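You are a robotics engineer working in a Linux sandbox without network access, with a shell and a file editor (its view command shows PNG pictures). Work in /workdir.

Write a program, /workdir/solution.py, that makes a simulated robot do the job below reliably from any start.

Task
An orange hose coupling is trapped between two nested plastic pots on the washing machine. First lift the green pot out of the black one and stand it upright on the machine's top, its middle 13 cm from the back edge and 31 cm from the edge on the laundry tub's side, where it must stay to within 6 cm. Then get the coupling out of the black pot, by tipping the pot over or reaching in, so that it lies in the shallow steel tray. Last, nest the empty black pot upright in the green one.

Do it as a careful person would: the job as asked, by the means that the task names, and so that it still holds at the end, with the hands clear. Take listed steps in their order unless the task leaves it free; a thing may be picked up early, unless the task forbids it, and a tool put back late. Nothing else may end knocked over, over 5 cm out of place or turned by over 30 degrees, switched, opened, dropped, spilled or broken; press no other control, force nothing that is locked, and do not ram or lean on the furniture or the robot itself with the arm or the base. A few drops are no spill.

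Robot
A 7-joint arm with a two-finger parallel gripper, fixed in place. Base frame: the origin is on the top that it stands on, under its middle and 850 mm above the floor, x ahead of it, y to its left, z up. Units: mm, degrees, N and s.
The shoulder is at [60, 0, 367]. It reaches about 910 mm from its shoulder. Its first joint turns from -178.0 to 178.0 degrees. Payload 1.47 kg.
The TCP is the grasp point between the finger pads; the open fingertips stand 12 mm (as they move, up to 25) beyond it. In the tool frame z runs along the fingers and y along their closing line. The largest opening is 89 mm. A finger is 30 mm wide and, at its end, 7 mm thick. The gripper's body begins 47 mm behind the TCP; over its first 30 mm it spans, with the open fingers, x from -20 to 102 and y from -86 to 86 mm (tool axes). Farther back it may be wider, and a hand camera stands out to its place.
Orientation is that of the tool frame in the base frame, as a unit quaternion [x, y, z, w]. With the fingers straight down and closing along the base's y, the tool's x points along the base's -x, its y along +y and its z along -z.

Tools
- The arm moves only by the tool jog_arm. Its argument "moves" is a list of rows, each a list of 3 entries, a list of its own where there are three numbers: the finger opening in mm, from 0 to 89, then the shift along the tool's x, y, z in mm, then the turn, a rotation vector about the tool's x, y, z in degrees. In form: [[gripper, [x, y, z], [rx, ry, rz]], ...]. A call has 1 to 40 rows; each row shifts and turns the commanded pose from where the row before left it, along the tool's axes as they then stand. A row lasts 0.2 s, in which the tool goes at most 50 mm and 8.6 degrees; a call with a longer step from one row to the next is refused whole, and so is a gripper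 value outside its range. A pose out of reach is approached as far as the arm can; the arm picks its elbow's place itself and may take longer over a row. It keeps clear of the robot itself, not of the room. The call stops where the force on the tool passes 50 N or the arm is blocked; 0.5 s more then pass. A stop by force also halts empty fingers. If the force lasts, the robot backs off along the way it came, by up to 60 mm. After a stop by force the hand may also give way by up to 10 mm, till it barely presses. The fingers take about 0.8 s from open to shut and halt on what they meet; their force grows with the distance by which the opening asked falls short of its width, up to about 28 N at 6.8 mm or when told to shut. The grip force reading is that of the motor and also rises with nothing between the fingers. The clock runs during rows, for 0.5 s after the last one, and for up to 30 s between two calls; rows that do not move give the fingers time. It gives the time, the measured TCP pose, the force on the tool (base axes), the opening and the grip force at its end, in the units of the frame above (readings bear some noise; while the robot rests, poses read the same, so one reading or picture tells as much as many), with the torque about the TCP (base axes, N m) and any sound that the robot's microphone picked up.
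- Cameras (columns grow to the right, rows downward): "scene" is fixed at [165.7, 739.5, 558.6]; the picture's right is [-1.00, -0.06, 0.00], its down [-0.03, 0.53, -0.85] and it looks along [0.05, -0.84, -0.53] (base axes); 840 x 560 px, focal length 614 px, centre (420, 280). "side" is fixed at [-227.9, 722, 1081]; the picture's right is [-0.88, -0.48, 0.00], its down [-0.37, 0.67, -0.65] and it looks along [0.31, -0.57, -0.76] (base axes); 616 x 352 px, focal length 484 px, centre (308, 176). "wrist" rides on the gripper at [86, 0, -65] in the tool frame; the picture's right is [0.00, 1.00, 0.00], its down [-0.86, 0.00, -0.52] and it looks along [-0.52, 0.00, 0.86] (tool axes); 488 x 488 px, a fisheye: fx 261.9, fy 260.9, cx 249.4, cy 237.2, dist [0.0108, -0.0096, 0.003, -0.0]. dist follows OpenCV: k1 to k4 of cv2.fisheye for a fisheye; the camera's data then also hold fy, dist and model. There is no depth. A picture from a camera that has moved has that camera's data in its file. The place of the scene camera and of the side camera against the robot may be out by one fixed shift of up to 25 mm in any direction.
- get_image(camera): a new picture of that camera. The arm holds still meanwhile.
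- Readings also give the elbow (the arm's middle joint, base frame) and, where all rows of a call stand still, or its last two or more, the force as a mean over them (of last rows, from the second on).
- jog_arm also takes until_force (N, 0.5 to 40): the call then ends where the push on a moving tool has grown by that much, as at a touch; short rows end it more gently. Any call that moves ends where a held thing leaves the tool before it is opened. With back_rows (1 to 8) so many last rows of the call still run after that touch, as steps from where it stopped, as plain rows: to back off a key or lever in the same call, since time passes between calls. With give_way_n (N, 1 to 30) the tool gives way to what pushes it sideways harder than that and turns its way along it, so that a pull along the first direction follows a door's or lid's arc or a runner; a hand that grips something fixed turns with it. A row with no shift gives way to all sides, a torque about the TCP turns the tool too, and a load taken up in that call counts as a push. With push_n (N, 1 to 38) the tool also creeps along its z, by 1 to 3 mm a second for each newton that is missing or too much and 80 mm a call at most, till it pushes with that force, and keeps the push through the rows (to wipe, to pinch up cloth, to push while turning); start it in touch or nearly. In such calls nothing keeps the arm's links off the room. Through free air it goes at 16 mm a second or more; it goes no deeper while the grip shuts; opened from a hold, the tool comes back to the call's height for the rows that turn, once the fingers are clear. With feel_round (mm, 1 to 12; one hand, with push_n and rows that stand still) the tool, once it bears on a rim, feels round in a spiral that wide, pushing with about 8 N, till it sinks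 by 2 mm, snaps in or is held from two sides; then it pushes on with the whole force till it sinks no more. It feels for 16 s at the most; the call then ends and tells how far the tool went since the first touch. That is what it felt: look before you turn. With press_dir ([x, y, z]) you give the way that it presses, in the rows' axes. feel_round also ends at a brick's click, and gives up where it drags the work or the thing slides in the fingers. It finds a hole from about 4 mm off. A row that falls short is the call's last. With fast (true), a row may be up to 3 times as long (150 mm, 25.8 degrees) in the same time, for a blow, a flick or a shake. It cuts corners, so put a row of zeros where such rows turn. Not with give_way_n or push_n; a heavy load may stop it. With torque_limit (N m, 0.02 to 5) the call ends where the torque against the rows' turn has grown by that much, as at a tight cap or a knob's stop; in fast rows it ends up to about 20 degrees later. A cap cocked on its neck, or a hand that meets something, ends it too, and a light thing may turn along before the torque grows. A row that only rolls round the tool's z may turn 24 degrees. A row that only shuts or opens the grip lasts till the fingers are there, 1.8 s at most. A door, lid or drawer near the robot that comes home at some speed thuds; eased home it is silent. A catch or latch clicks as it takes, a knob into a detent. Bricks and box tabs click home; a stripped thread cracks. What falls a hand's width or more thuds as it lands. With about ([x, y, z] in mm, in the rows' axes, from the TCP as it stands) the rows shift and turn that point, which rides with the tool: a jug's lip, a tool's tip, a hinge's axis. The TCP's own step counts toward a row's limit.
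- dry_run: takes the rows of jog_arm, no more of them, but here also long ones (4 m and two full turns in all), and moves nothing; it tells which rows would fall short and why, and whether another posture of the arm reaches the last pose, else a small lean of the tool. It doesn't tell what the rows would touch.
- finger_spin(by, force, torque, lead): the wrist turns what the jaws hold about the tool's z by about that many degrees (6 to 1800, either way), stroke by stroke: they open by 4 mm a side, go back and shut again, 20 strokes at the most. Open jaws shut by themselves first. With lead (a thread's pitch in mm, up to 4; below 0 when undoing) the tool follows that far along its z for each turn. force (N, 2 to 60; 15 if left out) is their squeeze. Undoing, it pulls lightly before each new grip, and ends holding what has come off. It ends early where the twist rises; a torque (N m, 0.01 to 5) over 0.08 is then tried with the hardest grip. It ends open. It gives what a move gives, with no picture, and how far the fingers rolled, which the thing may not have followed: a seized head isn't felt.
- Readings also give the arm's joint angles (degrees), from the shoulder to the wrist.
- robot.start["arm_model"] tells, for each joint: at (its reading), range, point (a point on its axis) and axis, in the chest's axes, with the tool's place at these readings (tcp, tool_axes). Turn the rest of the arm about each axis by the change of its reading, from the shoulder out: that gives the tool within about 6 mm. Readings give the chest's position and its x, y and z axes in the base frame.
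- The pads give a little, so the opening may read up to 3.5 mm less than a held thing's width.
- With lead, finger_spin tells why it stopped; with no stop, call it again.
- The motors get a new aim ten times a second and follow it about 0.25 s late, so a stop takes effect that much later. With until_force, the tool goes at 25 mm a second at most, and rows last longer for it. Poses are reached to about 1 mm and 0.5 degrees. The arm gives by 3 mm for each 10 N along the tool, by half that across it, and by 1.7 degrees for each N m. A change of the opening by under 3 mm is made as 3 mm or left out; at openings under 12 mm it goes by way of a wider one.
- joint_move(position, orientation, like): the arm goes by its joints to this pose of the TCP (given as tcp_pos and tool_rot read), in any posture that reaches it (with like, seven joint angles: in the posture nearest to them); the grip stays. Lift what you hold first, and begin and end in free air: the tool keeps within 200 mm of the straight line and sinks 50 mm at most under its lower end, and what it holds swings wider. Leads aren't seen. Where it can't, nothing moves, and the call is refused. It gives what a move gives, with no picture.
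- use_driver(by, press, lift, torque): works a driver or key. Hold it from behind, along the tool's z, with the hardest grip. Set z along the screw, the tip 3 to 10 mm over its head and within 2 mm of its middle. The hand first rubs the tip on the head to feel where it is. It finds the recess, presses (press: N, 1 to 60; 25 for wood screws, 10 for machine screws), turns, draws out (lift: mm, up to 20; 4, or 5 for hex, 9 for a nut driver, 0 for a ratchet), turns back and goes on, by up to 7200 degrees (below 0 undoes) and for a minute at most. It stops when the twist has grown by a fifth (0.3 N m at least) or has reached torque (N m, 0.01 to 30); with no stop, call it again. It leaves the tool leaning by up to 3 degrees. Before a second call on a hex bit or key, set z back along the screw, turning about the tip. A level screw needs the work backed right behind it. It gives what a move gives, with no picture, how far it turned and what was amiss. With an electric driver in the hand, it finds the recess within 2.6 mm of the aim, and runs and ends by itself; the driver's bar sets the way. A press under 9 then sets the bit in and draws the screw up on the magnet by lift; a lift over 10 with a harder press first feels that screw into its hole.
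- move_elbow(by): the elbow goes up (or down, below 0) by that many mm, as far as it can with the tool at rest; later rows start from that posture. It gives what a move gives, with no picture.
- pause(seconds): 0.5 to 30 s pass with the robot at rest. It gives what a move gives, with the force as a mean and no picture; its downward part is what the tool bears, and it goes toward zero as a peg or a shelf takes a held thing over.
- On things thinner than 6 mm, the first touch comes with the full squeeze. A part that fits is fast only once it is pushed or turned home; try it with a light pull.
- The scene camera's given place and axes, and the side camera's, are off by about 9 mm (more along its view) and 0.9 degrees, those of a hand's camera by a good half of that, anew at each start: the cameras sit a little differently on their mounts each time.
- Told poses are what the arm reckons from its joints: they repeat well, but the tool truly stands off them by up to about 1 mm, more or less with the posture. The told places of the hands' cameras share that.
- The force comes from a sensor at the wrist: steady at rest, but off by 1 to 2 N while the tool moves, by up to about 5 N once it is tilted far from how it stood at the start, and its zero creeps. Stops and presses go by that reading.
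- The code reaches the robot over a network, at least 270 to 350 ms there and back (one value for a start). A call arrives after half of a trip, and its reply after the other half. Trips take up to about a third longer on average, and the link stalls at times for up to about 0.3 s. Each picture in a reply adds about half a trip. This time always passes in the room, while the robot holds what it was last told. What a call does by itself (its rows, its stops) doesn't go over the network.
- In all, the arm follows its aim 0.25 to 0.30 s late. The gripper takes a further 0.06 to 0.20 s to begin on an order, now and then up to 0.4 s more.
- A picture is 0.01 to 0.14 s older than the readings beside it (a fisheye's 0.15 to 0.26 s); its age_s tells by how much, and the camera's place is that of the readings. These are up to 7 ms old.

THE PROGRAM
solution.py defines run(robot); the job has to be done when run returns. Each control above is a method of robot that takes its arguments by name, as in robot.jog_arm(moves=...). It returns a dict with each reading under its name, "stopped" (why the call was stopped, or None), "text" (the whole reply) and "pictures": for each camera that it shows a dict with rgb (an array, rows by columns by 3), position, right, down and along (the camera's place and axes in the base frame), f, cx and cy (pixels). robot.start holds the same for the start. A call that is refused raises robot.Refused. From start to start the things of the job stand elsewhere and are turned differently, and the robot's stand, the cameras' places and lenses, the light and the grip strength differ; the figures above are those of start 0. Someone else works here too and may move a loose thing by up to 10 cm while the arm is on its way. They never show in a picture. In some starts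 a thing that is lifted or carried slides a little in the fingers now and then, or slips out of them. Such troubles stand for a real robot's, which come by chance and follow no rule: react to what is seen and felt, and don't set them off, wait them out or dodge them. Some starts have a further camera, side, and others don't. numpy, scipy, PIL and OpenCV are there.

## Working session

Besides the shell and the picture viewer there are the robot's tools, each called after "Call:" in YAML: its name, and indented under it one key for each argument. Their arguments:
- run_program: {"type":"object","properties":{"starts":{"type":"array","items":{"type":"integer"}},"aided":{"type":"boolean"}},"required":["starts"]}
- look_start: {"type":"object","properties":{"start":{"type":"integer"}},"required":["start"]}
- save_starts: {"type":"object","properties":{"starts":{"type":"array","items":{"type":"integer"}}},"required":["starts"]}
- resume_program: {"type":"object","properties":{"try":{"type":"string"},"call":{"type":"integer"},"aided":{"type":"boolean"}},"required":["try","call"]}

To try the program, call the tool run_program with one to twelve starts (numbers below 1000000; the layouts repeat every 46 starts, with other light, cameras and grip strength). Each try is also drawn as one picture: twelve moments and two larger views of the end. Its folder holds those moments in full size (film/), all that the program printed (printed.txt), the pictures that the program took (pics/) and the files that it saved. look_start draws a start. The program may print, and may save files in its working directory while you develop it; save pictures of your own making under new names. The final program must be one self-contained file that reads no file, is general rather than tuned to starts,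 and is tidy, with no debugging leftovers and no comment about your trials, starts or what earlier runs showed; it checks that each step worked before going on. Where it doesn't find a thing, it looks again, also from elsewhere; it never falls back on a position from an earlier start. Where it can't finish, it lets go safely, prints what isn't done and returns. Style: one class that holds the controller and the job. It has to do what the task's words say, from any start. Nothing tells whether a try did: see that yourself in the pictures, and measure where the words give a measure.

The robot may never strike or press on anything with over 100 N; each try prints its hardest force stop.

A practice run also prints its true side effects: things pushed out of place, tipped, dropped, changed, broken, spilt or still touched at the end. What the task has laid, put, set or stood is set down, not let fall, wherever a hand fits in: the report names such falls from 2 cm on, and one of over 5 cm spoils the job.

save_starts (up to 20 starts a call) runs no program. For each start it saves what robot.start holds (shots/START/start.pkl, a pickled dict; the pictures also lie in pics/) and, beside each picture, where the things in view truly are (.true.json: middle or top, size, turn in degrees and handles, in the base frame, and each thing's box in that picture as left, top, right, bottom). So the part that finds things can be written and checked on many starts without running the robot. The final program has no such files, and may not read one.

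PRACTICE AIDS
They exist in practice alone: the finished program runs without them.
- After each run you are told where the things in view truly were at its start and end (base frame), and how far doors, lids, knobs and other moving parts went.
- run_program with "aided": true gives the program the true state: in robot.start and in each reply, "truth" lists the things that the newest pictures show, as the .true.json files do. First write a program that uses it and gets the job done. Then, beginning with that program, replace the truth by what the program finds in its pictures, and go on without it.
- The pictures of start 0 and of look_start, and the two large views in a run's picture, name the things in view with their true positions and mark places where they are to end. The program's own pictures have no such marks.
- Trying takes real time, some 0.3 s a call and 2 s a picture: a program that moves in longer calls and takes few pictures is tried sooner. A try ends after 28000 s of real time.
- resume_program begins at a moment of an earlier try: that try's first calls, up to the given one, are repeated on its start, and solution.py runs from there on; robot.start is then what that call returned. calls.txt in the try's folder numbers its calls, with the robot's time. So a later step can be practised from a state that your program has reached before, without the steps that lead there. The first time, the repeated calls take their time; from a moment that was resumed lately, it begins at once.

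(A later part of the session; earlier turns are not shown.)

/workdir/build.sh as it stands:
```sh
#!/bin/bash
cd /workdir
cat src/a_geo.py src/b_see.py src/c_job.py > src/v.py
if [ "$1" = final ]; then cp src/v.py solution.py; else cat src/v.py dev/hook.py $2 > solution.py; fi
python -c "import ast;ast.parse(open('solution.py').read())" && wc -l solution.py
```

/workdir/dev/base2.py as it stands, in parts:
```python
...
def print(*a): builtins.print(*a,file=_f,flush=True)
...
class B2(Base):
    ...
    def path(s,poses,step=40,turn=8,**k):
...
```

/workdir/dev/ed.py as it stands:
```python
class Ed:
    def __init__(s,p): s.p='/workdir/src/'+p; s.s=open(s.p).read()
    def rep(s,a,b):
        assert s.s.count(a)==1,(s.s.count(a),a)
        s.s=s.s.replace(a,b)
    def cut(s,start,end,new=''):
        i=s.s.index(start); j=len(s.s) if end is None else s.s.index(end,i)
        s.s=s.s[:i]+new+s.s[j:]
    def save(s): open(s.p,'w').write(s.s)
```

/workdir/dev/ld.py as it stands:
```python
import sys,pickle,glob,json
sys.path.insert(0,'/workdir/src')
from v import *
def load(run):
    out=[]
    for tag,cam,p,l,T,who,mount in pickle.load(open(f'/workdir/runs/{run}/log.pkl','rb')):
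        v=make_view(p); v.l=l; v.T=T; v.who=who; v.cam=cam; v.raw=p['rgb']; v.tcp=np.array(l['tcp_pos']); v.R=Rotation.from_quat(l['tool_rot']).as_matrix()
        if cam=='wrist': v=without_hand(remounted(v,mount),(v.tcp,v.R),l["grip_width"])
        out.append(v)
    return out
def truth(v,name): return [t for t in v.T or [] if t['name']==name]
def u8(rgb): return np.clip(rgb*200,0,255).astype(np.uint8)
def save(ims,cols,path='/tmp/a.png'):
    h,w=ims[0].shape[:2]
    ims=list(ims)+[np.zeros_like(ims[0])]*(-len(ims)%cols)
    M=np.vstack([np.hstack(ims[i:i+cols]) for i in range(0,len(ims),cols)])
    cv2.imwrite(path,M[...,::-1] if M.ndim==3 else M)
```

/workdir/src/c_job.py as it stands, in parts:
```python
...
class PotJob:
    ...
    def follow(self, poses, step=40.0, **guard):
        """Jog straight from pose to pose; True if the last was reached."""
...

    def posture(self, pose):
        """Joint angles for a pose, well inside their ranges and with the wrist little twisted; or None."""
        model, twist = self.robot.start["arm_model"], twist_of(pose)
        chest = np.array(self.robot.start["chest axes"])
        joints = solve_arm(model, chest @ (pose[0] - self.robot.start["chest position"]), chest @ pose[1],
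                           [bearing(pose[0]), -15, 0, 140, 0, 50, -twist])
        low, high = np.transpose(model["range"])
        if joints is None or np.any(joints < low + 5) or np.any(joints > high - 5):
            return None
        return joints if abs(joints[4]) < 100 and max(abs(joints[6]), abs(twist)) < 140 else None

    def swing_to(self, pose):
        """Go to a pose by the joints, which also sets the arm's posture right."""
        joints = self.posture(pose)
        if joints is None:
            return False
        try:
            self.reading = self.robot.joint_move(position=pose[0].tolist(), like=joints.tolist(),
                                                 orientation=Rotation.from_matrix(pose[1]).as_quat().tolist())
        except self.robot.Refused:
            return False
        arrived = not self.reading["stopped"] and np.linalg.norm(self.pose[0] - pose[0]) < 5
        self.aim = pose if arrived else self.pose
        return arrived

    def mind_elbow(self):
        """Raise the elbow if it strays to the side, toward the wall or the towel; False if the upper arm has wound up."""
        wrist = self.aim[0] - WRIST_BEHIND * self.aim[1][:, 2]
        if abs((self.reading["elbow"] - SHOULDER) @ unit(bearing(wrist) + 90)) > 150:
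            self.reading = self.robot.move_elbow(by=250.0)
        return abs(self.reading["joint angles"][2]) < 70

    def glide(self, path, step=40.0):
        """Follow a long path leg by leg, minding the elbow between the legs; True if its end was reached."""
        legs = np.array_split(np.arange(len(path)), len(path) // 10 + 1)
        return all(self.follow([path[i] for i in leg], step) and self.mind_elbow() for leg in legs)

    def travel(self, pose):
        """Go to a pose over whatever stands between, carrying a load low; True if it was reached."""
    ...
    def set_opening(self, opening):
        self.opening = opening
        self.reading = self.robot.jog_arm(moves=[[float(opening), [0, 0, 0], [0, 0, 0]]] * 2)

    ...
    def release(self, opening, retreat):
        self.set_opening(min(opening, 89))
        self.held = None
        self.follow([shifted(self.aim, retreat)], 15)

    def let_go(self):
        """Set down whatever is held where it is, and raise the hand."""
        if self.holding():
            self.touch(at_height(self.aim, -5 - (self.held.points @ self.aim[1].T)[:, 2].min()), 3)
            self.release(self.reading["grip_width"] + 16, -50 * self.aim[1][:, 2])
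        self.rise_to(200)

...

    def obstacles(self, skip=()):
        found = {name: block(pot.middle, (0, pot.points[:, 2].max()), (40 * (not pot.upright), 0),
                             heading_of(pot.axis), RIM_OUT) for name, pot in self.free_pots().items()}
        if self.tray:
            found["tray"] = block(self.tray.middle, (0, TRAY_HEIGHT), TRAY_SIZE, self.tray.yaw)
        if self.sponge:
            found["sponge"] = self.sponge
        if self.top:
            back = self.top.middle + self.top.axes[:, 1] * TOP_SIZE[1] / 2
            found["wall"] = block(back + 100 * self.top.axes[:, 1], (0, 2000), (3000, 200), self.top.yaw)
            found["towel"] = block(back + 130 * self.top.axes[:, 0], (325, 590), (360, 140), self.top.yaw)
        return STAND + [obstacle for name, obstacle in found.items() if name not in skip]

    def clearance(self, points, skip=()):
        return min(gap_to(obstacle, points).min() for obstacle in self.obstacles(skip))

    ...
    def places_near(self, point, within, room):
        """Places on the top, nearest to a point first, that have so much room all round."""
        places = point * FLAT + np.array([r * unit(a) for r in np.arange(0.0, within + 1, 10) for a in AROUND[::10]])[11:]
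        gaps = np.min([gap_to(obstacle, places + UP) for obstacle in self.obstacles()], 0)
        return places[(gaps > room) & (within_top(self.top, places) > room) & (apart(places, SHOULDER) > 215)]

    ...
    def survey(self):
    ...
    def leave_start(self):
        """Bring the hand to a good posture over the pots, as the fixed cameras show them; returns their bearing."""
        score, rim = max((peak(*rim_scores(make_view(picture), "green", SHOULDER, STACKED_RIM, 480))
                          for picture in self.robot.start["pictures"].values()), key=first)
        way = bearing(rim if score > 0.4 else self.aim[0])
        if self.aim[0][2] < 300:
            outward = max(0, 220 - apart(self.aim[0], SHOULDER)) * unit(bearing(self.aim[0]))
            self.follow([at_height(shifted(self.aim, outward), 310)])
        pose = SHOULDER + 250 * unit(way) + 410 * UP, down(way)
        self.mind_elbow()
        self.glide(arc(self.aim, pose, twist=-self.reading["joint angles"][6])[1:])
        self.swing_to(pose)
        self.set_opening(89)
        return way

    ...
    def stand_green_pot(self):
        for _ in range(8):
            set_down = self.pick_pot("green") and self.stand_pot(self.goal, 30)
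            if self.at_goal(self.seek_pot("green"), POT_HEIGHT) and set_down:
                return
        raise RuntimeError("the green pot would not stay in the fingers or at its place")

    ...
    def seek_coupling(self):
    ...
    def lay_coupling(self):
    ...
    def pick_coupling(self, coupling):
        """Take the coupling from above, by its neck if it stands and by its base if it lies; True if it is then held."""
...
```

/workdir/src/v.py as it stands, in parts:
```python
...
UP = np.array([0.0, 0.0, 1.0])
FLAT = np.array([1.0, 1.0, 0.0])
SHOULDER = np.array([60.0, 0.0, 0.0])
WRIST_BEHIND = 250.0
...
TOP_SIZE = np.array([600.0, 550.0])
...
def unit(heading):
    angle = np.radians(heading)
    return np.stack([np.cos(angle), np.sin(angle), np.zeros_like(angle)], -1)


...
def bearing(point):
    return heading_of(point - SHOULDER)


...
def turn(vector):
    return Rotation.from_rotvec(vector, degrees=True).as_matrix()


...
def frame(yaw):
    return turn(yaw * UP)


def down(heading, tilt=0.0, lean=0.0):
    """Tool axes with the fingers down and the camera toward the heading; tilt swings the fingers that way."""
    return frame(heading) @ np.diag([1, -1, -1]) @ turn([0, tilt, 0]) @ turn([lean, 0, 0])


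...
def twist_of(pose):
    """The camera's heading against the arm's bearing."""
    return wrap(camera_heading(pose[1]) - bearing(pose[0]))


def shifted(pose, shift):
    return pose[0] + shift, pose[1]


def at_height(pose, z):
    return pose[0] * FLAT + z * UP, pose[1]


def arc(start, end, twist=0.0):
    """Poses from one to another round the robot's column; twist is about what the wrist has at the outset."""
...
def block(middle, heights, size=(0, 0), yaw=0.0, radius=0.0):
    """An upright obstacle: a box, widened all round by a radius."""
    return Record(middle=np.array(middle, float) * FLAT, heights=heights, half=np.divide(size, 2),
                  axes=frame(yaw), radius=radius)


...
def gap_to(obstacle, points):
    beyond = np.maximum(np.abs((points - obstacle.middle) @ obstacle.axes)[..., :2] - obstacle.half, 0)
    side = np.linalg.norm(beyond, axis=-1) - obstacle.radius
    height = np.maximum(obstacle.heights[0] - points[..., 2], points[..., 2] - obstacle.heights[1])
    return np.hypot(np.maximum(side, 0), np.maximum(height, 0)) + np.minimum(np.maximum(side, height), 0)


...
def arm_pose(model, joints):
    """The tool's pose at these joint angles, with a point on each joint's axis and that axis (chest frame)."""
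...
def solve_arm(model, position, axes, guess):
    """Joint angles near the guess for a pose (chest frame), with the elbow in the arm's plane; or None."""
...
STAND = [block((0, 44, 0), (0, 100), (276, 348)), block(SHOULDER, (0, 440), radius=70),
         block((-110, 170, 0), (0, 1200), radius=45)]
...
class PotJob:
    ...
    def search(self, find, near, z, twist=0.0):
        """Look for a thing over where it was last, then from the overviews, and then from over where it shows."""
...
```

Call:
run_program:
  starts: [7,12,19,15]
  aided: true

```text
start 7: the program ran to its end; ended at 185 s after 78 calls; force stops 0; side effects: none; picture: runs/015_start7/film.png
truly, at the start (base frame, mm): plastic pot middle [259.0, 231.0, 93.0], turned -135.0 degrees; washing machine top top [180.0, -67.0, 0.0], turned -135.0 degrees; parts tray middle [387.0, 90.0, 11.0], turned -135.0 degrees; plastic pot middle [259.0, 231.0, 41.0], turned -135.0 degrees; hand towel middle [209.0, -342.0, 447.0], its own corners [[287.0, -257.0, 334.0], [123.0, -407.0, 339.0], [138.0, -422.0, 332.0], [294.0, -271.0, 338.0]], 6% lying open; hex nut middle [356.0, 74.0, 8.0], turned -95.0 degrees; sponge middle [500.0, -23.0, 16.0]; hex nut middle [391.0, 87.0, 8.0], turned -115.0 degrees; hex nut middle [404.0, 122.0, 8.0], turned -135.0 degrees
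truly, at the end (base frame, mm): plastic pot middle [271.0, -178.0, 41.0], turned 155.0 degrees; washing machine top top [180.0, -67.0, 0.0], turned -135.0 degrees; parts tray middle [387.0, 90.0, 11.0], turned -135.0 degrees; plastic pot middle [259.0, 231.0, 41.0], turned -135.0 degrees; hand towel middle [209.0, -342.0, 447.0], its own corners [[287.0, -261.0, 327.0], [120.0, -414.0, 340.0], [140.0, -422.0, 332.0], [302.0, -263.0, 343.0]], 6% lying open; hex nut middle [356.0, 74.0, 8.0], turned -95.0 degrees; hex nut middle [391.0, 87.0, 8.0], turned -115.0 degrees; sponge middle [500.0, -23.0, 16.0]; hex nut middle [404.0, 122.0, 8.0], turned -135.0 degrees
truly, parts that move: washing machine soap drawer slides from 0 (shut) to 200 (open) mm: 0 at the start, 0 to 0 on the way, 0 at the end; washing machine program dial turns from 0 (shut) to 315 (open) degrees: 0 at the start, 0 to 0 on the way, 0 at the end; washing machine power button slides from 0 (shut) to 2 (open) mm: -0 at the start, -0 to -0 on the way, -0 at the end

start 12: the program ran to its end; ended at 155 s after 69 calls; force stops 0; side effects: none; picture: runs/015_start12/film.png
truly, at the start (base frame, mm): plastic pot middle [327.0, 298.0, 93.0], turned -135.0 degrees; washing machine top top [251.0, 4.0, 0.0], turned -135.0 degrees; parts tray middle [454.0, 157.0, 11.0], turned -135.0 degrees; plastic pot middle [327.0, 298.0, 41.0], turned -135.0 degrees; hand towel middle [280.0, -272.0, 447.0], its own corners [[357.0, -186.0, 334.0], [194.0, -336.0, 339.0], [208.0, -351.0, 332.0], [365.0, -200.0, 338.0]], 6% lying open; hex nut middle [424.0, 141.0, 8.0], turned -95.0 degrees; sponge middle [567.0, 44.0, 16.0]; hex nut middle [458.0, 154.0, 8.0], turned -115.0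 degrees; hex nut middle [472.0, 189.0, 8.0], turned -135.0 degrees
truly, at the end (base frame, mm): plastic pot middle [357.0, -100.0, 41.0], turned -113.0 degrees; washing machine top top [251.0, 4.0, 0.0], turned -135.0 degrees; parts tray middle [454.0, 157.0, 11.0], turned -135.0 degrees; plastic pot middle [327.0, 298.0, 41.0], turned -135.0 degrees; hex nut middle [424.0, 141.0, 8.0], turned -95.0 degrees; hex nut middle [458.0, 154.0, 8.0], turned -115.0 degrees; sponge middle [567.0, 44.0, 16.0]; hex nut middle [472.0, 189.0, 8.0], turned -135.0 degrees; hand towel middle [280.0, -272.0, 447.0], its own corners [[357.0, -186.0, 334.0], [194.0, -336.0, 339.0], [208.0, -351.0, 332.0], [365.0, -200.0, 338.0]], 6% lying open; washing machine soap drawer middle [242.0, 275.0, -80.0], slid to 0.0 (shut 0.0, open 200.0); washing machine program dial middle [50.0, 212.0, -73.0], turned to 0.0 degrees (shut 0.0, open 315.0); washing machine power button middle [-54.0, 96.0, -89.0], slid to -0.0 (shut 0.0, open 2.0)
truly, parts that move: washing machine soap drawer slides from 0 (shut) to 200 (open) mm: 0 at the start, 0 to 0 on the way, 0 at the end; washing machine program dial turns from 0 (shut) to 315 (open) degrees: 0 at the start, 0 to 0 on the way, 0 at the end; washing machine power button slides from 0 (shut) to 2 (open) mm: -0 at the start, -0 to -0 on the way, -0 at the end; cold tap turns from 0 (shut) to 85 (open) degrees: 0 at the start, 0 to 0 on the way, 0 at the end

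start 19: the program ran to its end; ended at 172 s after 76 calls; force stops 0; side effects: none; picture: runs/015_start19/film.png
truly, at the start (base frame, mm): plastic pot middle [206.0, 248.0, 93.0], turned -135.0 degrees; washing machine top top [216.0, 39.0, 0.0], turned -135.0 degrees; parts tray middle [333.0, 107.0, 11.0], turned -135.0 degrees; plastic pot middle [206.0, 248.0, 41.0], turned -135.0 degrees; hand towel middle [244.0, -236.0, 447.0], its own corners [[322.0, -151.0, 334.0], [159.0, -301.0, 339.0], [173.0, -316.0, 332.0], [330.0, -165.0, 338.0]], 6% lying open
truly, at the end (base frame, mm): plastic pot middle [304.0, -66.0, 41.0], turned 168.0 degrees; washing machine top top [216.0, 39.0, 0.0], turned -135.0 degrees; parts tray middle [333.0, 107.0, 11.0], turned -135.0 degrees; plastic pot middle [206.0, 248.0, 41.0], turned -135.0 degrees; hex nut middle [303.0, 91.0, 8.0], turned -95.0 degrees; hex nut middle [337.0, 104.0, 8.0], turned -115.0 degrees; hex nut middle [351.0, 139.0, 8.0], turned -135.0 degrees; sponge middle [446.0, -6.0, 16.0]; washing machine soap drawer middle [207.0, 310.0, -80.0], slid to 0.0 (shut 0.0, open 200.0); hand towel middle [244.0, -237.0, 447.0], its own corners [[321.0, -151.0, 333.0], [158.0, -303.0, 339.0], [173.0, -317.0, 332.0], [330.0, -164.0, 338.0]], 6% lying open; washing machine program dial middle [15.0, 247.0, -73.0], turned to 0.0 degrees (shut 0.0, open 315.0)
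truly, parts that move: washing machine soap drawer slides from 0 (shut) to 200 (open) mm: 0 at the start, 0 to 0 on the way, 0 at the end; washing machine program dial turns from 0 (shut) to 315 (open) degrees: 0 at the start, 0 to 0 on the way, 0 at the end

start 15: the program ran to its end; ended at 228 s after 113 calls; force stops 0; side effects: plastic pot tipped; picture: runs/015_start15/film.png
truly, at the start (base frame, mm): plastic pot middle [284.0, 30.0, 93.0], turned 180.0 degrees; washing machine top top [180.0, -125.0, 0.0], turned 180.0 degrees; parts tray middle [274.0, -160.0, 11.0], turned 180.0 degrees; plastic pot middle [284.0, 30.0, 41.0], turned 180.0 degrees
truly, at the end (base frame, mm): plastic pot middle [384.0, -102.0, 36.0], turned 143.0 degrees; washing machine top top [180.0, -125.0, 0.0], turned 180.0 degrees; hose coupling middle [284.0, 30.0, 29.0], turned -135.0 degrees; parts tray middle [269.0, -158.0, 11.0], turned -176.0 degrees; plastic pot middle [284.0, 30.0, 41.0], turned 180.0 degrees; hex nut middle [303.0, -146.0, 8.0], turned -176.0 degrees; hex nut middle [270.0, -163.0, 8.0], turned -156.0 degrees; hex nut middle [235.0, -150.0, 8.0], turned -136.0 degrees; sponge middle [274.0, -320.0, 16.0]; washing machine soap drawer middle [366.0, 73.0, -80.0], slid to 0.0 (shut 0.0, open 200.0); washing machine program dial middle [185.0, 164.0, -73.0], turned to 0.0 degrees (shut 0.0, open 315.0)
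truly, parts that move: washing machine soap drawer slides from 0 (shut) to 200 (open) mm: 0 at the start, 0 to 0 on the way, 0 at the end; washing machine program dial turns from 0 (shut) to 315 (open) degrees: 0 at the start, 0 to 0 on the way, 0 at the end
the green pot would not stay in the fingers or at its place
```

```bash
cd /workdir && f(){ grep -v 'see_pot None' | sed 's/(hose[^)]*),//; s/(part[^)]*),//; s/<stand_green_pot//; s/<DEV//; s/mind_elbow<<genexpr><//; s/<genexpr><glide<//' | cut -c1-140; }; head -8 runs/015_start19/out.txt | f; echo == 7;  awk '/# topple/{f=1} f' runs/015_start7/out.txt | f | grep -B1 'mov\|joi\|stopped'; echo == 15; awk '/# topple/{f=1} f' runs/015_start15/out.txt | f | head -36
```

```text
2 mov mind_elbow<leave_start<survey [316,-53,456] F[0,-1,0] w88.8 [-79,-59,34,128,30,104,128] 
6 jog leave_start<survey [309,64,440] F[0,-1,0] w88.8 [-72,-75,37,129,39,115,51] 
7 mov glide<leave_start [309,64,440] F[0,-1,0] w88.8 [-72,-75,37,129,39,115,52] 
11 jog leave_start<survey [260,156,425] F[0,0,0] w88.8 [-66,-88,34,130,45,128,-16] 
12 mov glide<leave_start [261,156,425] F[0,0,0] w88.8 [-66,-88,34,130,45,128,-16] 
16 jog leave_start<survey [180,219,411] F[0,0,0] w88.8 [-63,-103,26,130,48,144,-88] 
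17 mov glide<leave_start [180,219,411] F[0,0,0] w88.8 [-63,-103,26,130,48,144,-88] 
REFUSED joint_move swing_to<leave_start<survey it found no way there; nothing moved
== 7
92 jog rise_to<travel<look_down_on<search [305,9,250] F[0,0,0] w49.5 [40,-101,-62,176,-63,80,90] 
94 joi swing_to<travel<look_down_on<search [296,72,250] F[0,0,0] w49.5 [18,-42,-1,166,-1,57,110] 
--
130 jog travel<look_down_on [288,-96,153] F[0,0,0] w88.8 [108,40,-117,170,53,45,-145] 
131 mov glide<travel [287,-95,153] F[0,0,0] w88.8 [143,24,-162,173,14,31,-119] 
133 jog rise_to<travel<look_down_on<search [288,-96,203] F[0,0,0] w88.8 [136,38,-154,170,21,48,-124] 
137 joi swing_to<travel<look_down_on<search [288,-96,201] F[0,0,0] w88.8 [-21,-35,-2,170,-1,45,-108] 
--
146 jog travel<pick_pot [282,-97,149] F[0,0,0] w35.5 [-28,4,-5,147,12,63,-80] 
151 jog travel<pick_pot [270,-90,121] F[0,0,0] w35.5 [-47,29,-13,139,42,82,-87] stopped in row 16: the arm was blocked (forearm on something
152 jog rise_to<travel<pick_pot [269,-90,202] F[0,0,0] w35.5 [-46,13,-15,143,38,90,-78] 
154 joi swing_to<travel<pick_pot [277,-98,201] F[0,0,0] w35.5 [-60,14,-2,141,36,89,-75] 
--
172 jog set_pot_down<stand_pot [287,-139,112] F[0,0,-1] w3.5 [-68,-9,42,171,-17,16,15] 
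176 jog touch<set_pot_down<stand_pot [288,-140,80] F[0,0,0] w3.5 [-88,8,51,164,-66,18,52] stopped in row 15: the force on the tool changed b
== 15
  # topple green [403. -75.   0.] -95.09967428633396 55
71 jog travel<topple [349,10,207] F[0,0,0] w6.0 [0,-21,-11,160,24,48,-29] 
73 jog travel<topple [401,-85,149] F[0,0,0] w4.8 [-13,25,-27,130,53,80,-72] 
77 jog touch<topple [400,-85,99] F[0,0,0] w4.8 [-15,34,-24,127,57,77,-78] 
79 jog set_opening<release<topple [400,-85,99] F[0,0,0] w49.7 [-15,34,-24,128,57,77,-78] 
81 jog release<topple [395,-143,170] F[0,0,1] w49.7 [-19,27,-29,122,47,87,-72] 
82 jog rise_to<topple [395,-143,200] F[0,0,1] w49.7 [-18,23,-30,122,45,89,-69] 
84 jog travel<look_down_on [362,-97,176] F[0,0,0] w49.7 [-4,-5,-28,151,31,49,-46] 
86 jog travel<look_down_on [324,-59,152] F[0,0,0] w49.7 [-10,-18,-4,169,-2,28,1] 
PIC7 look_down_on<search<seek_pot [(plas,[397,-97,36],80),(plas,[284,30,41],0)]
  # see_fallen_pot green [394.4,-93.9,41.0] -96
89 jog set_opening<pick_pot [324,-59,152] F[0,0,0] w35.6 [-10,-18,-4,169,-2,28,1] 
91 jog set_opening<turn_fallen_pot<pick_pot [324,-59,152] F[0,0,0] w88.8 [-10,-18,-4,169,-2,28,1] 
94 jog travel<turn_fallen_pot [361,-77,135] F[0,0,1] w88.8 [-2,-5,-13,161,-3,24,-51] 
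96 jog travel<turn_fallen_pot [394,-95,121] F[0,0,1] w88.8 [-1,4,-15,154,2,22,-102] 
101 jog touch<turn_fallen_pot<pick_pot [394,-95,48] F[0,0,0] w88.8 [-7,20,-6,152,14,8,-110] 
103 jog set_opening<turn_fallen_pot<pick_pot [394,-95,48] F[0,0,0] w78.0 [-7,20,-6,152,14,8,-110] 
108 jog turn_fallen_pot<pick_pot [394,-95,48] F[0,0,0] w78.0 [4,21,-13,151,31,10,-78] 
110 jog set_opening<turn_fallen_pot<pick_pot [394,-95,48] F[0,0,0] w88.8 [4,21,-13,151,31,10,-78] 
112 jog rise_to<turn_fallen_pot<pick_pot [393,-94,130] F[0,0,0] w88.8 [18,2,-34,154,3,24,-57] 
114 jog travel<look_down_on [355,-84,141] F[0,0,0] w88.8 [13,-9,-31,162,-10,26,-20] 
116 jog travel<look_down_on [316,-73,152] F[0,0,0] w88.8 [4,-19,-24,169,-16,30,11] 
PIC8 look_down_on<search<seek_pot [(plas,[384,-102,36],80),(plas,[284,30,41],0)]
  # see_fallen_pot green [381.4,-98.2,41.0] -128
118 jog set_opening<pick_pot [317,-73,152] F[0,0,0] w36.0 [4,-19,-24,169,-16,30,11] 
121 jog travel<pick_pot [327,-115,150] F[0,0,1] w36.0 [33,-17,-79,159,28,38,-41] 
123 jog rise_to<travel<pick_pot [327,-116,202] F[0,0,1] w36.0 [12,-26,-59,159,16,46,-27] 
125 joi swing_to<travel<pick_pot [331,-162,202] F[0,0,1] w36.0 [-66,14,-2,142,55,82,-70] 
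127 jog travel<pick_pot [330,-162,125] F[0,0,1] w36.0 [-66,29,-2,138,58,76,-78] stopped in row 3: the arm was blocked; the commanded pose is
130 jog travel<look_down_on [321,-117,150] F[0,0,1] w36.0 [-50,-4,6,158,48,48,-56] 
132 jog travel<look_down_on [304,-76,152] F[1,0,0] w36.0 [-42,-23,31,171,23,31,-16] 
PIC9 look_down_on<search<seek_pot [(plas,[384,-102,36],80),(plas,[284,30,41],0)]
  # see_fallen_pot green [381.7,-99.1,41.0] -127
134 jog set_opening<pick_pot [304,-76,152] F[1,0,0] w36.0 [-42,-23,31,171,23,31,-16] 
137 jog travel<pick_pot [322,-118,150] F[0,0,1] w36.0 [-46,-3,2,157,47,48,-56] 
139 jog travel<pick_pot [333,-166,128] F[0,0,1] w36.0 [-63,29,-3,137,58,77,-79] stopped in row 7: the arm was blocked (forearm on something 
```

```bash
cd /workdir && cat > dev/t_arm.py <<'EOF'
import sys,glob,re,pickle; sys.path.insert(0,'dev')
from ld import *
st=pickle.load(open('shots/0/start.pkl','rb')); M=st['arm_model']; C=np.array([0,0,367.])
if len(sys.argv)<2: print(np.round(arm_pose(M,[0,0,0,90,0,90,0])[2]+C),np.round(arm_pose(M,[0,0,0,90,0,90,0])[0]+C))
for f in sorted(glob.glob('runs/01[2-9]_*/out.txt')):
    t=open(f).read(); m=re.search(r"top \('\[([-\d.]+),([-\d.]+),0.0\]', ([-\d.]+)",t)
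    mid=np.array([float(m[1]),float(m[2]),0]); yaw=float(m[3]); A=frame(yaw); back=mid+275*A[:,1]
    obs=[block(back+100*A[:,1],(0,2000),(3000,200),yaw),block(back+130*A[:,0],(325,590),(360,140),yaw)]
    ok=[];bl=[]
    for l in t.splitlines():
        m=re.search(r'w[\d.]+ \[([-\d,]+)\]',l)
        if m:
            J=[int(x) for x in m.group(1).split(',')]
            tcp,ax,P,D=arm_pose(M,J); P=P+C
            pts=np.linspace(P[3],P[5],8)
            g=round(min(gap_to(o,pts).min() for o in obs))
            (bl if 'blocked' in l else ok).append(g)
    print(f.split('/')[-2],sorted(ok)[:3],'blocked',sorted(set(bl)))
EOF
python dev/t_arm.py
```

```text
[[ 60.   0. 367.]
 [ 60.   0. 367.]
 [ 60.  -0. 660.]
 [112.   0. 660.]
 [455.  -0. 738.]
 [455.  -0. 738.]
 [531.  -0. 641.]] [531.   0. 491.]
012_start0 [129, 129, 140] blocked []
012_start10 [122, 122, 134] blocked []
012_start3 [116, 116, 131] blocked []
012_start4 [69, 72, 85] blocked [69, 86, 91, 94, 95, 96, 97, 98, 101, 104, 107, 108, 111, 112, 115]
013_start12 [131, 131, 135] blocked []
013_start13 [112, 112, 115] blocked []
013_start14 [125, 125, 132] blocked []
013_start15 [123, 124, 127] blocked []
013_start16 [119, 121, 129] blocked []
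013_start17 [117, 117, 126] blocked []
013_start18 [121, 126, 134] blocked []
013_start19 [116, 116, 118] blocked []
013_start20 [123, 123, 129] blocked []
013_start21 [120, 120, 129] blocked []
013_start7 [123, 123, 136] blocked []
013_start9 [129, 129, 129] blocked []
014_start12 [38, 38, 67] blocked []
014_start16 [89, 118, 118] blocked []
014_start18 [107, 123, 128] blocked []
014_start2 [82, 89, 212] blocked [86, 88]
014_start4 [9, 14, 40] blocked []
014_start7 [23, 25, 56] blocked []
015_start12 [36, 37, 71] blocked []
015_start15 [13, 13, 13] blocked [27, 28, 30, 31, 32, 42]
015_start19 [83, 83, 85] blocked []
015_start7 [8, 15, 19] blocked [25]
```

```bash
cd /workdir && python - <<'EOF'
import sys; sys.path.insert(0,'dev')
from ed import Ed
e=Ed('c_job.py')
e.cut('''    def posture(self, pose):''','''    def swing_to''','''    def posture(self, pose):
        """Joint angles for a pose, well inside their ranges and with the forearm clear of the wall; or None."""
        model, twist = self.robot.start["arm_model"], twist_of(pose)
        chest, chest_axes = np.array(self.robot.start["chest position"]), np.array(self.robot.start["chest axes"])
        joints = solve_arm(model, chest_axes @ (pose[0] - chest), chest_axes @ pose[1],
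                           [bearing(pose[0]), -15, 0, 140, 0, 50, -twist])
        low, high = np.transpose(model["range"])
        if joints is None or np.any(joints < low + 5) or np.any(joints > high - 5):
            return None
        forearm = chest + np.linspace(*arm_pose(model, joints)[2][[3, 5]], 8) @ chest_axes
        clear = all(gap_to(obstacle, forearm).min() > 80 for obstacle in self.wall_and_towel())
        return joints if clear and abs(joints[4]) < 100 and max(abs(joints[6]), abs(twist)) < 140 else None

''')
e.cut('''        if self.top:
            back = self.top''','''    def clearance''','''        return STAND + self.wall_and_towel() + [obstacle for name, obstacle in found.items() if name not in skip]

''')
e.rep('''    def obstacles(self, skip=()):''','''    def wall_and_towel(self):
        if self.top is None:
            return []
        along, outward, _ = self.top.axes.T
        back = self.top.middle + outward * TOP_SIZE[1] / 2
        return [block(back + 100 * outward, (0, 2000), (3000, 200), self.top.yaw),
                block(back + 130 * along, (325, 590), (360, 140), self.top.yaw)]

    def obstacles(self, skip=()):''')
e.cut('''    def mind_elbow''','''    def glide''','''    def mind_elbow(self):
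        """Raise the elbow if it strays to the side; False if the upper arm has wound up too far for that."""
        if abs(self.reading["joint angles"][2]) > 70:
            return False
        wrist = self.aim[0] - WRIST_BEHIND * self.aim[1][:, 2]
        if abs((self.reading["elbow"] - SHOULDER) @ unit(bearing(wrist) + 90)) > 150:
            self.reading = self.robot.move_elbow(by=250.0)
        return True

''')
e.cut('''        pose = SHOULDER + 250 * unit(way) + 410 * UP, down(way)
        self.mind_elbow()''','''        self.set_opening(89)
        return way''','''        for radius in (250, 400):
            pose = SHOULDER + radius * unit(way) + 410 * UP, down(way)
            self.glide(arc(self.aim, pose, twist=-self.reading["joint angles"][6])[1:])
            if self.swing_to(pose):
                break
''')
e.save()
EOF
cat > dev/x_coupling.py <<'EOF'


def DEV(job):
    k = int(abs(job.robot.start["tcp_pos"][0] * 10))
    job.survey()
    job.stand_green_pot()
    c = job.seek_coupling()
    assert job.pick_coupling(c)
    pot = job.pots["black"]
    mode = MODES[tuple(np.round(pot.middle[:2] / 10).astype(int).tolist())] if 0 else k % 2
    job.say("mode", mode)
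    if mode == 0:   # drop it tilted in the pot
        axes = job.aim[1] @ turn([0, 42, 0])
        pose = (pot.middle * FLAT + 112 * UP - (axes @ (job.held.origin + 20 * job.held.axis)) * FLAT, axes)
        job.follow([at_height(job.aim, 140), shifted(pose, 20 * UP), pose], 15)
    else:           # drop it tilted on the top
        place = job.places_near(SHOULDER + 260 * unit(bearing(pot.middle) - 35), 200, 45)[0]
        job.travel((place + 85 * UP, down(bearing(place) + (k % 7 - 3) * 25, 40)))
    job.release(50, 50 * UP)
    try:
        job.lay_coupling()
    except RuntimeError as e:
        print(e); job.let_go()
EOF
./build.sh dev dev/x_coupling.py; python - <<'EOF'
import pickle
for i in range(30):
    s=pickle.load(open(f'/workdir/shots/{i}/start.pkl','rb')); print(i,int(abs(s['tcp_pos'][0]*10))%2,end='; ')
EOF
```

```text
1293 solution.py
0 1; 1 0; 2 1; 3 0; 4 1; 5 0; 6 0; 7 1; 8 0; 9 0; 10 1; 11 0; 12 1; 13 0; 14 1; 15 1; 16 1; 17 1; 18 1; 19 0; 20 1; 21 1; 22 1; 23 1; 24 0; 25 1; 26 0; 27 0; 28 0; 29 0; 
```

Call:
run_program:
  starts: [19,3,8,15,2,14]
  aided: true

```text
start 19: the program ran to its end; ended at 185 s after 78 calls; force stops 0; side effects: none; picture: runs/016_start19/film.png
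truly, at the start (base frame, mm): plastic pot middle [206.0, 248.0, 93.0], turned -135.0 degrees; washing machine top top [216.0, 39.0, 0.0], turned -135.0 degrees; parts tray middle [333.0, 107.0, 11.0], turned -135.0 degrees; plastic pot middle [206.0, 248.0, 41.0], turned -135.0 degrees; hand towel middle [244.0, -236.0, 447.0], its own corners [[322.0, -151.0, 334.0], [159.0, -301.0, 339.0], [173.0, -316.0, 332.0], [330.0, -165.0, 338.0]], 6% lying open
truly, at the end (base frame, mm): plastic pot middle [309.0, -66.0, 41.0], turned 151.0 degrees; washing machine top top [216.0, 39.0, 0.0], turned -135.0 degrees; hose coupling middle [323.0, 138.0, 18.0], turned 158.0 degrees; parts tray middle [331.0, 108.0, 11.0], turned -136.0 degrees; plastic pot middle [234.0, 241.0, 41.0], turned -131.0 degrees; hex nut middle [300.0, 92.0, 8.0], turned -96.0 degrees; hex nut middle [349.0, 140.0, 8.0], turned -136.0 degrees; hex nut middle [335.0, 105.0, 8.0], turned -116.0 degrees; washing machine soap drawer middle [207.0, 310.0, -80.0], slid to 0.0 (shut 0.0, open 200.0); sponge middle [446.0, -6.0, 16.0]; washing machine program dial middle [15.0, 247.0, -73.0], turned to 0.0 degrees (shut 0.0, open 315.0)
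truly, parts that move: washing machine soap drawer slides from 0 (shut) to 200 (open) mm: 0 at the start, 0 to 0 on the way, 0 at the end; washing machine program dial turns from 0 (shut) to 315 (open) degrees: 0 at the start, 0 to 0 on the way, 0 at the end

start 3: the program ran to its end; ended at 228 s after 88 calls; force stops 0; side effects: none; picture: runs/016_start3/film.png
truly, at the start (base frame, mm): plastic pot middle [200.0, 242.0, 93.0], turned -135.0 degrees; washing machine top top [216.0, 39.0, 0.0], turned -135.0 degrees; parts tray middle [327.0, 101.0, 11.0], turned -135.0 degrees; plastic pot middle [200.0, 243.0, 41.0], turned -135.0 degrees; hand towel middle [245.0, -236.0, 447.0], its own corners [[330.0, -160.0, 334.0], [159.0, -301.0, 339.0], [174.0, -317.0, 332.0], [331.0, -166.0, 338.0]], 6% lying open; sponge middle [441.0, -12.0, 16.0]; hex nut middle [297.0, 85.0, 8.0], turned -95.0 degrees; hex nut middle [332.0, 98.0, 8.0], turned -115.0 degrees; hex nut middle [345.0, 133.0, 8.0], turned -135.0 degrees
truly, at the end (base frame, mm): plastic pot middle [307.0, -71.0, 41.0], turned 147.0 degrees; washing machine top top [216.0, 39.0, 0.0], turned -135.0 degrees; hose coupling middle [350.0, 158.0, 19.0], turned 44.0 degrees; parts tray middle [346.0, 127.0, 11.0], turned -136.0 degrees; plastic pot middle [228.0, 248.0, 41.0], turned -137.0 degrees; hex nut middle [316.0, 111.0, 8.0], turned -96.0 degrees; hex nut middle [351.0, 123.0, 8.0], turned -114.0 degrees; hex nut middle [373.0, 165.0, 8.0], turned -135.0 degrees; sponge middle [441.0, -12.0, 16.0]; washing machine soap drawer middle [207.0, 310.0, -80.0], slid to 0.0 (shut 0.0, open 200.0); washing machine program dial middle [15.0, 247.0, -73.0], turned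 to 0.0 degrees (shut 0.0, open 315.0); washing machine power button middle [-89.0, 132.0, -89.0], slid to -0.0 (shut 0.0, open 2.0)
truly, parts that move: washing machine soap drawer slides from 0 (shut) to 200 (open) mm: 0 at the start, 0 to 0 on the way, 0 at the end; washing machine program dial turns from 0 (shut) to 315 (open) degrees: 0 at the start, 0 to 0 on the way, 0 at the end; washing machine power button slides from 0 (shut) to 2 (open) mm: -0 at the start, -0 to -0 on the way, -0 at the end; washing machine start button slides from 0 (shut) to 2 (open) mm: -0 at the start, -0 to -0 on the way, -0 at the end

start 8: the program ran to its end; ended at 215 s after 85 calls; force stops 0; side effects: plastic pot was dragged, not carried; picture: runs/016_start8/film.png
truly, at the start (base frame, mm): plastic pot middle [206.0, 288.0, 93.0], turned -135.0 degrees; washing machine top top [216.0, -32.0, 0.0], turned -135.0 degrees; parts tray middle [334.0, 147.0, 11.0], turned -135.0 degrees; plastic pot middle [206.0, 289.0, 41.0], turned -135.0 degrees; tap spout middle [795.0, 308.0, 280.0], turned to 0.0 degrees (shut 0.0, open 60.0); hex nut middle [351.0, 179.0, 8.0], turned -135.0 degrees; hex nut middle [338.0, 144.0, 8.0], turned -115.0 degrees; hex nut middle [303.0, 131.0, 8.0], turned -95.0 degrees
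truly, at the end (base frame, mm): plastic pot middle [312.0, -138.0, 41.0], turned 134.0 degrees; washing machine top top [216.0, -32.0, 0.0], turned -135.0 degrees; hose coupling middle [314.0, 157.0, 30.0], turned 30.0 degrees; parts tray middle [334.0, 147.0, 11.0], turned -135.0 degrees; plastic pot middle [214.0, 262.0, 41.0], turned -127.0 degrees; hex nut middle [303.0, 131.0, 8.0], turned -95.0 degrees; hex nut middle [338.0, 144.0, 8.0], turned -115.0 degrees; hex nut middle [351.0, 179.0, 8.0], turned -135.0 degrees; washing machine soap drawer middle [207.0, 239.0, -80.0], slid to 0.0 (shut 0.0, open 200.0); sponge middle [447.0, 34.0, 16.0]; washing machine program dial middle [15.0, 176.0, -73.0], turned to 0.0 degrees (shut 0.0, open 315.0); washing machine power button middle [-89.0, 61.0, -89.0], slid to -0.0 (shut 0.0, open 2.0)
truly, parts that move: tap spout turns from 0 (shut) to 60 (open) degrees: 0 at the start, 0 to 0 on the way, 0 at the end; washing machine soap drawer slides from 0 (shut) to 200 (open) mm: 0 at the start, 0 to 0 on the way, 0 at the end; washing machine program dial turns from 0 (shut) to 315 (open) degrees: 0 at the start, 0 to 0 on the way, 0 at the end; washing machine power button slides from 0 (shut) to 2 (open) mm: -0 at the start, -0 to -0 on the way, -0 at the end

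start 15: the program ran to its end; ended at 154 s after 63 calls; force stops 0; side effects: plastic pot tipped; hose coupling on the floor; picture: runs/016_start15/film.png
truly, at the start (base frame, mm): plastic pot middle [284.0, 30.0, 93.0], turned 180.0 degrees; washing machine top top [180.0, -125.0, 0.0], turned 180.0 degrees; parts tray middle [274.0, -160.0, 11.0], turned 180.0 degrees; plastic pot middle [284.0, 30.0, 41.0], turned 180.0 degrees
truly, at the end (base frame, mm): plastic pot middle [170.0, -259.0, 41.0], turned 107.0 degrees; washing machine top top [180.0, -125.0, 0.0], turned 180.0 degrees; parts tray middle [274.0, -160.0, 11.0], turned 180.0 degrees; plastic pot middle [259.0, 49.0, 36.0], turned -142.0 degrees; hand towel middle [6.0, -340.0, 447.0], its own corners [[121.0, -334.0, 334.0], [-100.0, -325.0, 339.0], [-101.0, -346.0, 332.0], [117.0, -350.0, 338.0]], 6% lying open; hex nut middle [241.0, -150.0, 8.0], turned -140.0 degrees; hex nut middle [275.0, -165.0, 8.0], turned -160.0 degrees; hex nut middle [309.0, -150.0, 8.0], turned 180.0 degrees; sponge middle [274.0, -320.0, 16.0]
truly, parts that move: washing machine soap drawer slides from 0 (shut) to 200 (open) mm: 0 at the start, 0 to 0 on the way, 0 at the end; washing machine program dial turns from 0 (shut) to 315 (open) degrees: 0 at the start, 0 to 0.3 on the way, 0.3 at the end
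the coupling is nowhere to be seen

start 2: the program ran to its end; ended at 182 s after 76 calls; force stops 0; side effects: none; picture: runs/016_start2/film.png
truly, at the start (base frame, mm): plastic pot middle [235.0, 331.0, 93.0], turned -135.0 degrees; washing machine top top [251.0, 4.0, 0.0], turned -135.0 degrees; parts tray middle [362.0, 190.0, 11.0], turned -135.0 degrees; plastic pot middle [235.0, 331.0, 41.0], turned -135.0 degrees; hex nut middle [380.0, 221.0, 8.0], turned -135.0 degrees; hex nut middle [366.0, 187.0, 8.0], turned -115.0 degrees; hex nut middle [332.0, 173.0, 8.0], turned -95.0 degrees; sponge middle [475.0, 76.0, 16.0]; tap spout middle [830.0, 344.0, 280.0], turned to 0.0 degrees (shut 0.0, open 60.0)
truly, at the end (base frame, mm): plastic pot middle [348.0, -107.0, 41.0], turned 142.0 degrees; washing machine top top [251.0, 4.0, 0.0], turned -135.0 degrees; hose coupling middle [349.0, 208.0, 19.0], turned 135.0 degrees; parts tray middle [362.0, 190.0, 11.0], turned -135.0 degrees; plastic pot middle [234.0, 331.0, 41.0], turned -135.0 degrees; hex nut middle [332.0, 173.0, 8.0], turned -95.0 degrees; hex nut middle [366.0, 187.0, 8.0], turned -115.0 degrees; hex nut middle [380.0, 221.0, 8.0], turned -135.0 degrees; sponge middle [475.0, 76.0, 16.0]; washing machine soap drawer middle [242.0, 275.0, -80.0], slid to 0.0 (shut 0.0, open 200.0); washing machine program dial middle [50.0, 212.0, -73.0], turned to 0.0 degrees (shut 0.0, open 315.0); washing machine power button middle [-54.0, 96.0, -89.0], slid to -0.0 (shut 0.0, open 2.0)
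truly, parts that move: tap spout turns from 0 (shut) to 60 (open) degrees: 0 at the start, 0 to 0 on the way, 0 at the end; washing machine soap drawer slides from 0 (shut) to 200 (open) mm: 0 at the start, 0 to 0 on the way, 0 at the end; washing machine program dial turns from 0 (shut) to 315 (open) degrees: 0 at the start, 0 to 0 on the way, 0 at the end; washing machine power button slides from 0 (shut) to 2 (open) mm: -0 at the start, -0 to -0 on the way, -0 at the end

start 14: the program ran to its end; ended at 230 s after 118 calls; force stops 0; side effects: none; picture: runs/016_start14/film.png
truly, at the start (base frame, mm): plastic pot middle [267.0, 238.0, 93.0], turned -135.0 degrees; washing machine top top [251.0, 4.0, 0.0], turned -135.0 degrees; parts tray middle [394.0, 97.0, 11.0], turned -135.0 degrees; plastic pot middle [267.0, 238.0, 41.0], turned -135.0 degrees; hand towel middle [280.0, -271.0, 447.0], its own corners [[359.0, -188.0, 332.0], [195.0, -338.0, 339.0], [210.0, -353.0, 332.0], [367.0, -198.0, 339.0]], 6% lying open; hex nut middle [363.0, 81.0, 8.0], turned -95.0 degrees; sponge middle [507.0, -16.0, 16.0]; hex nut middle [398.0, 94.0, 8.0], turned -115.0 degrees
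truly, at the end (base frame, mm): plastic pot middle [340.0, -107.0, 41.0], turned 160.0 degrees; washing machine top top [251.0, 4.0, 0.0], turned -135.0 degrees; hose coupling middle [302.0, 44.0, 14.0], turned -148.0 degrees; parts tray middle [394.0, 97.0, 11.0], turned -135.0 degrees; plastic pot middle [266.0, 239.0, 41.0], turned -135.0 degrees; hex nut middle [363.0, 81.0, 8.0], turned -95.0 degrees; hex nut middle [398.0, 94.0, 8.0], turned -115.0 degrees; hex nut middle [412.0, 129.0, 8.0], turned -135.0 degrees; sponge middle [507.0, -16.0, 16.0]; washing machine soap drawer middle [242.0, 275.0, -80.0], slid to 0.0 (shut 0.0, open 200.0); washing machine program dial middle [50.0, 212.0, -73.0], turned to 0.0 degrees (shut 0.0, open 315.0)
truly, parts that move: washing machine soap drawer slides from 0 (shut) to 200 (open) mm: 0 at the start, 0 to 0 on the way, 0 at the end; washing machine program dial turns from 0 (shut) to 315 (open) degrees: 0 at the start, 0 to 0 on the way, 0 at the end
the coupling would not stay in the fingers or in the tray
```

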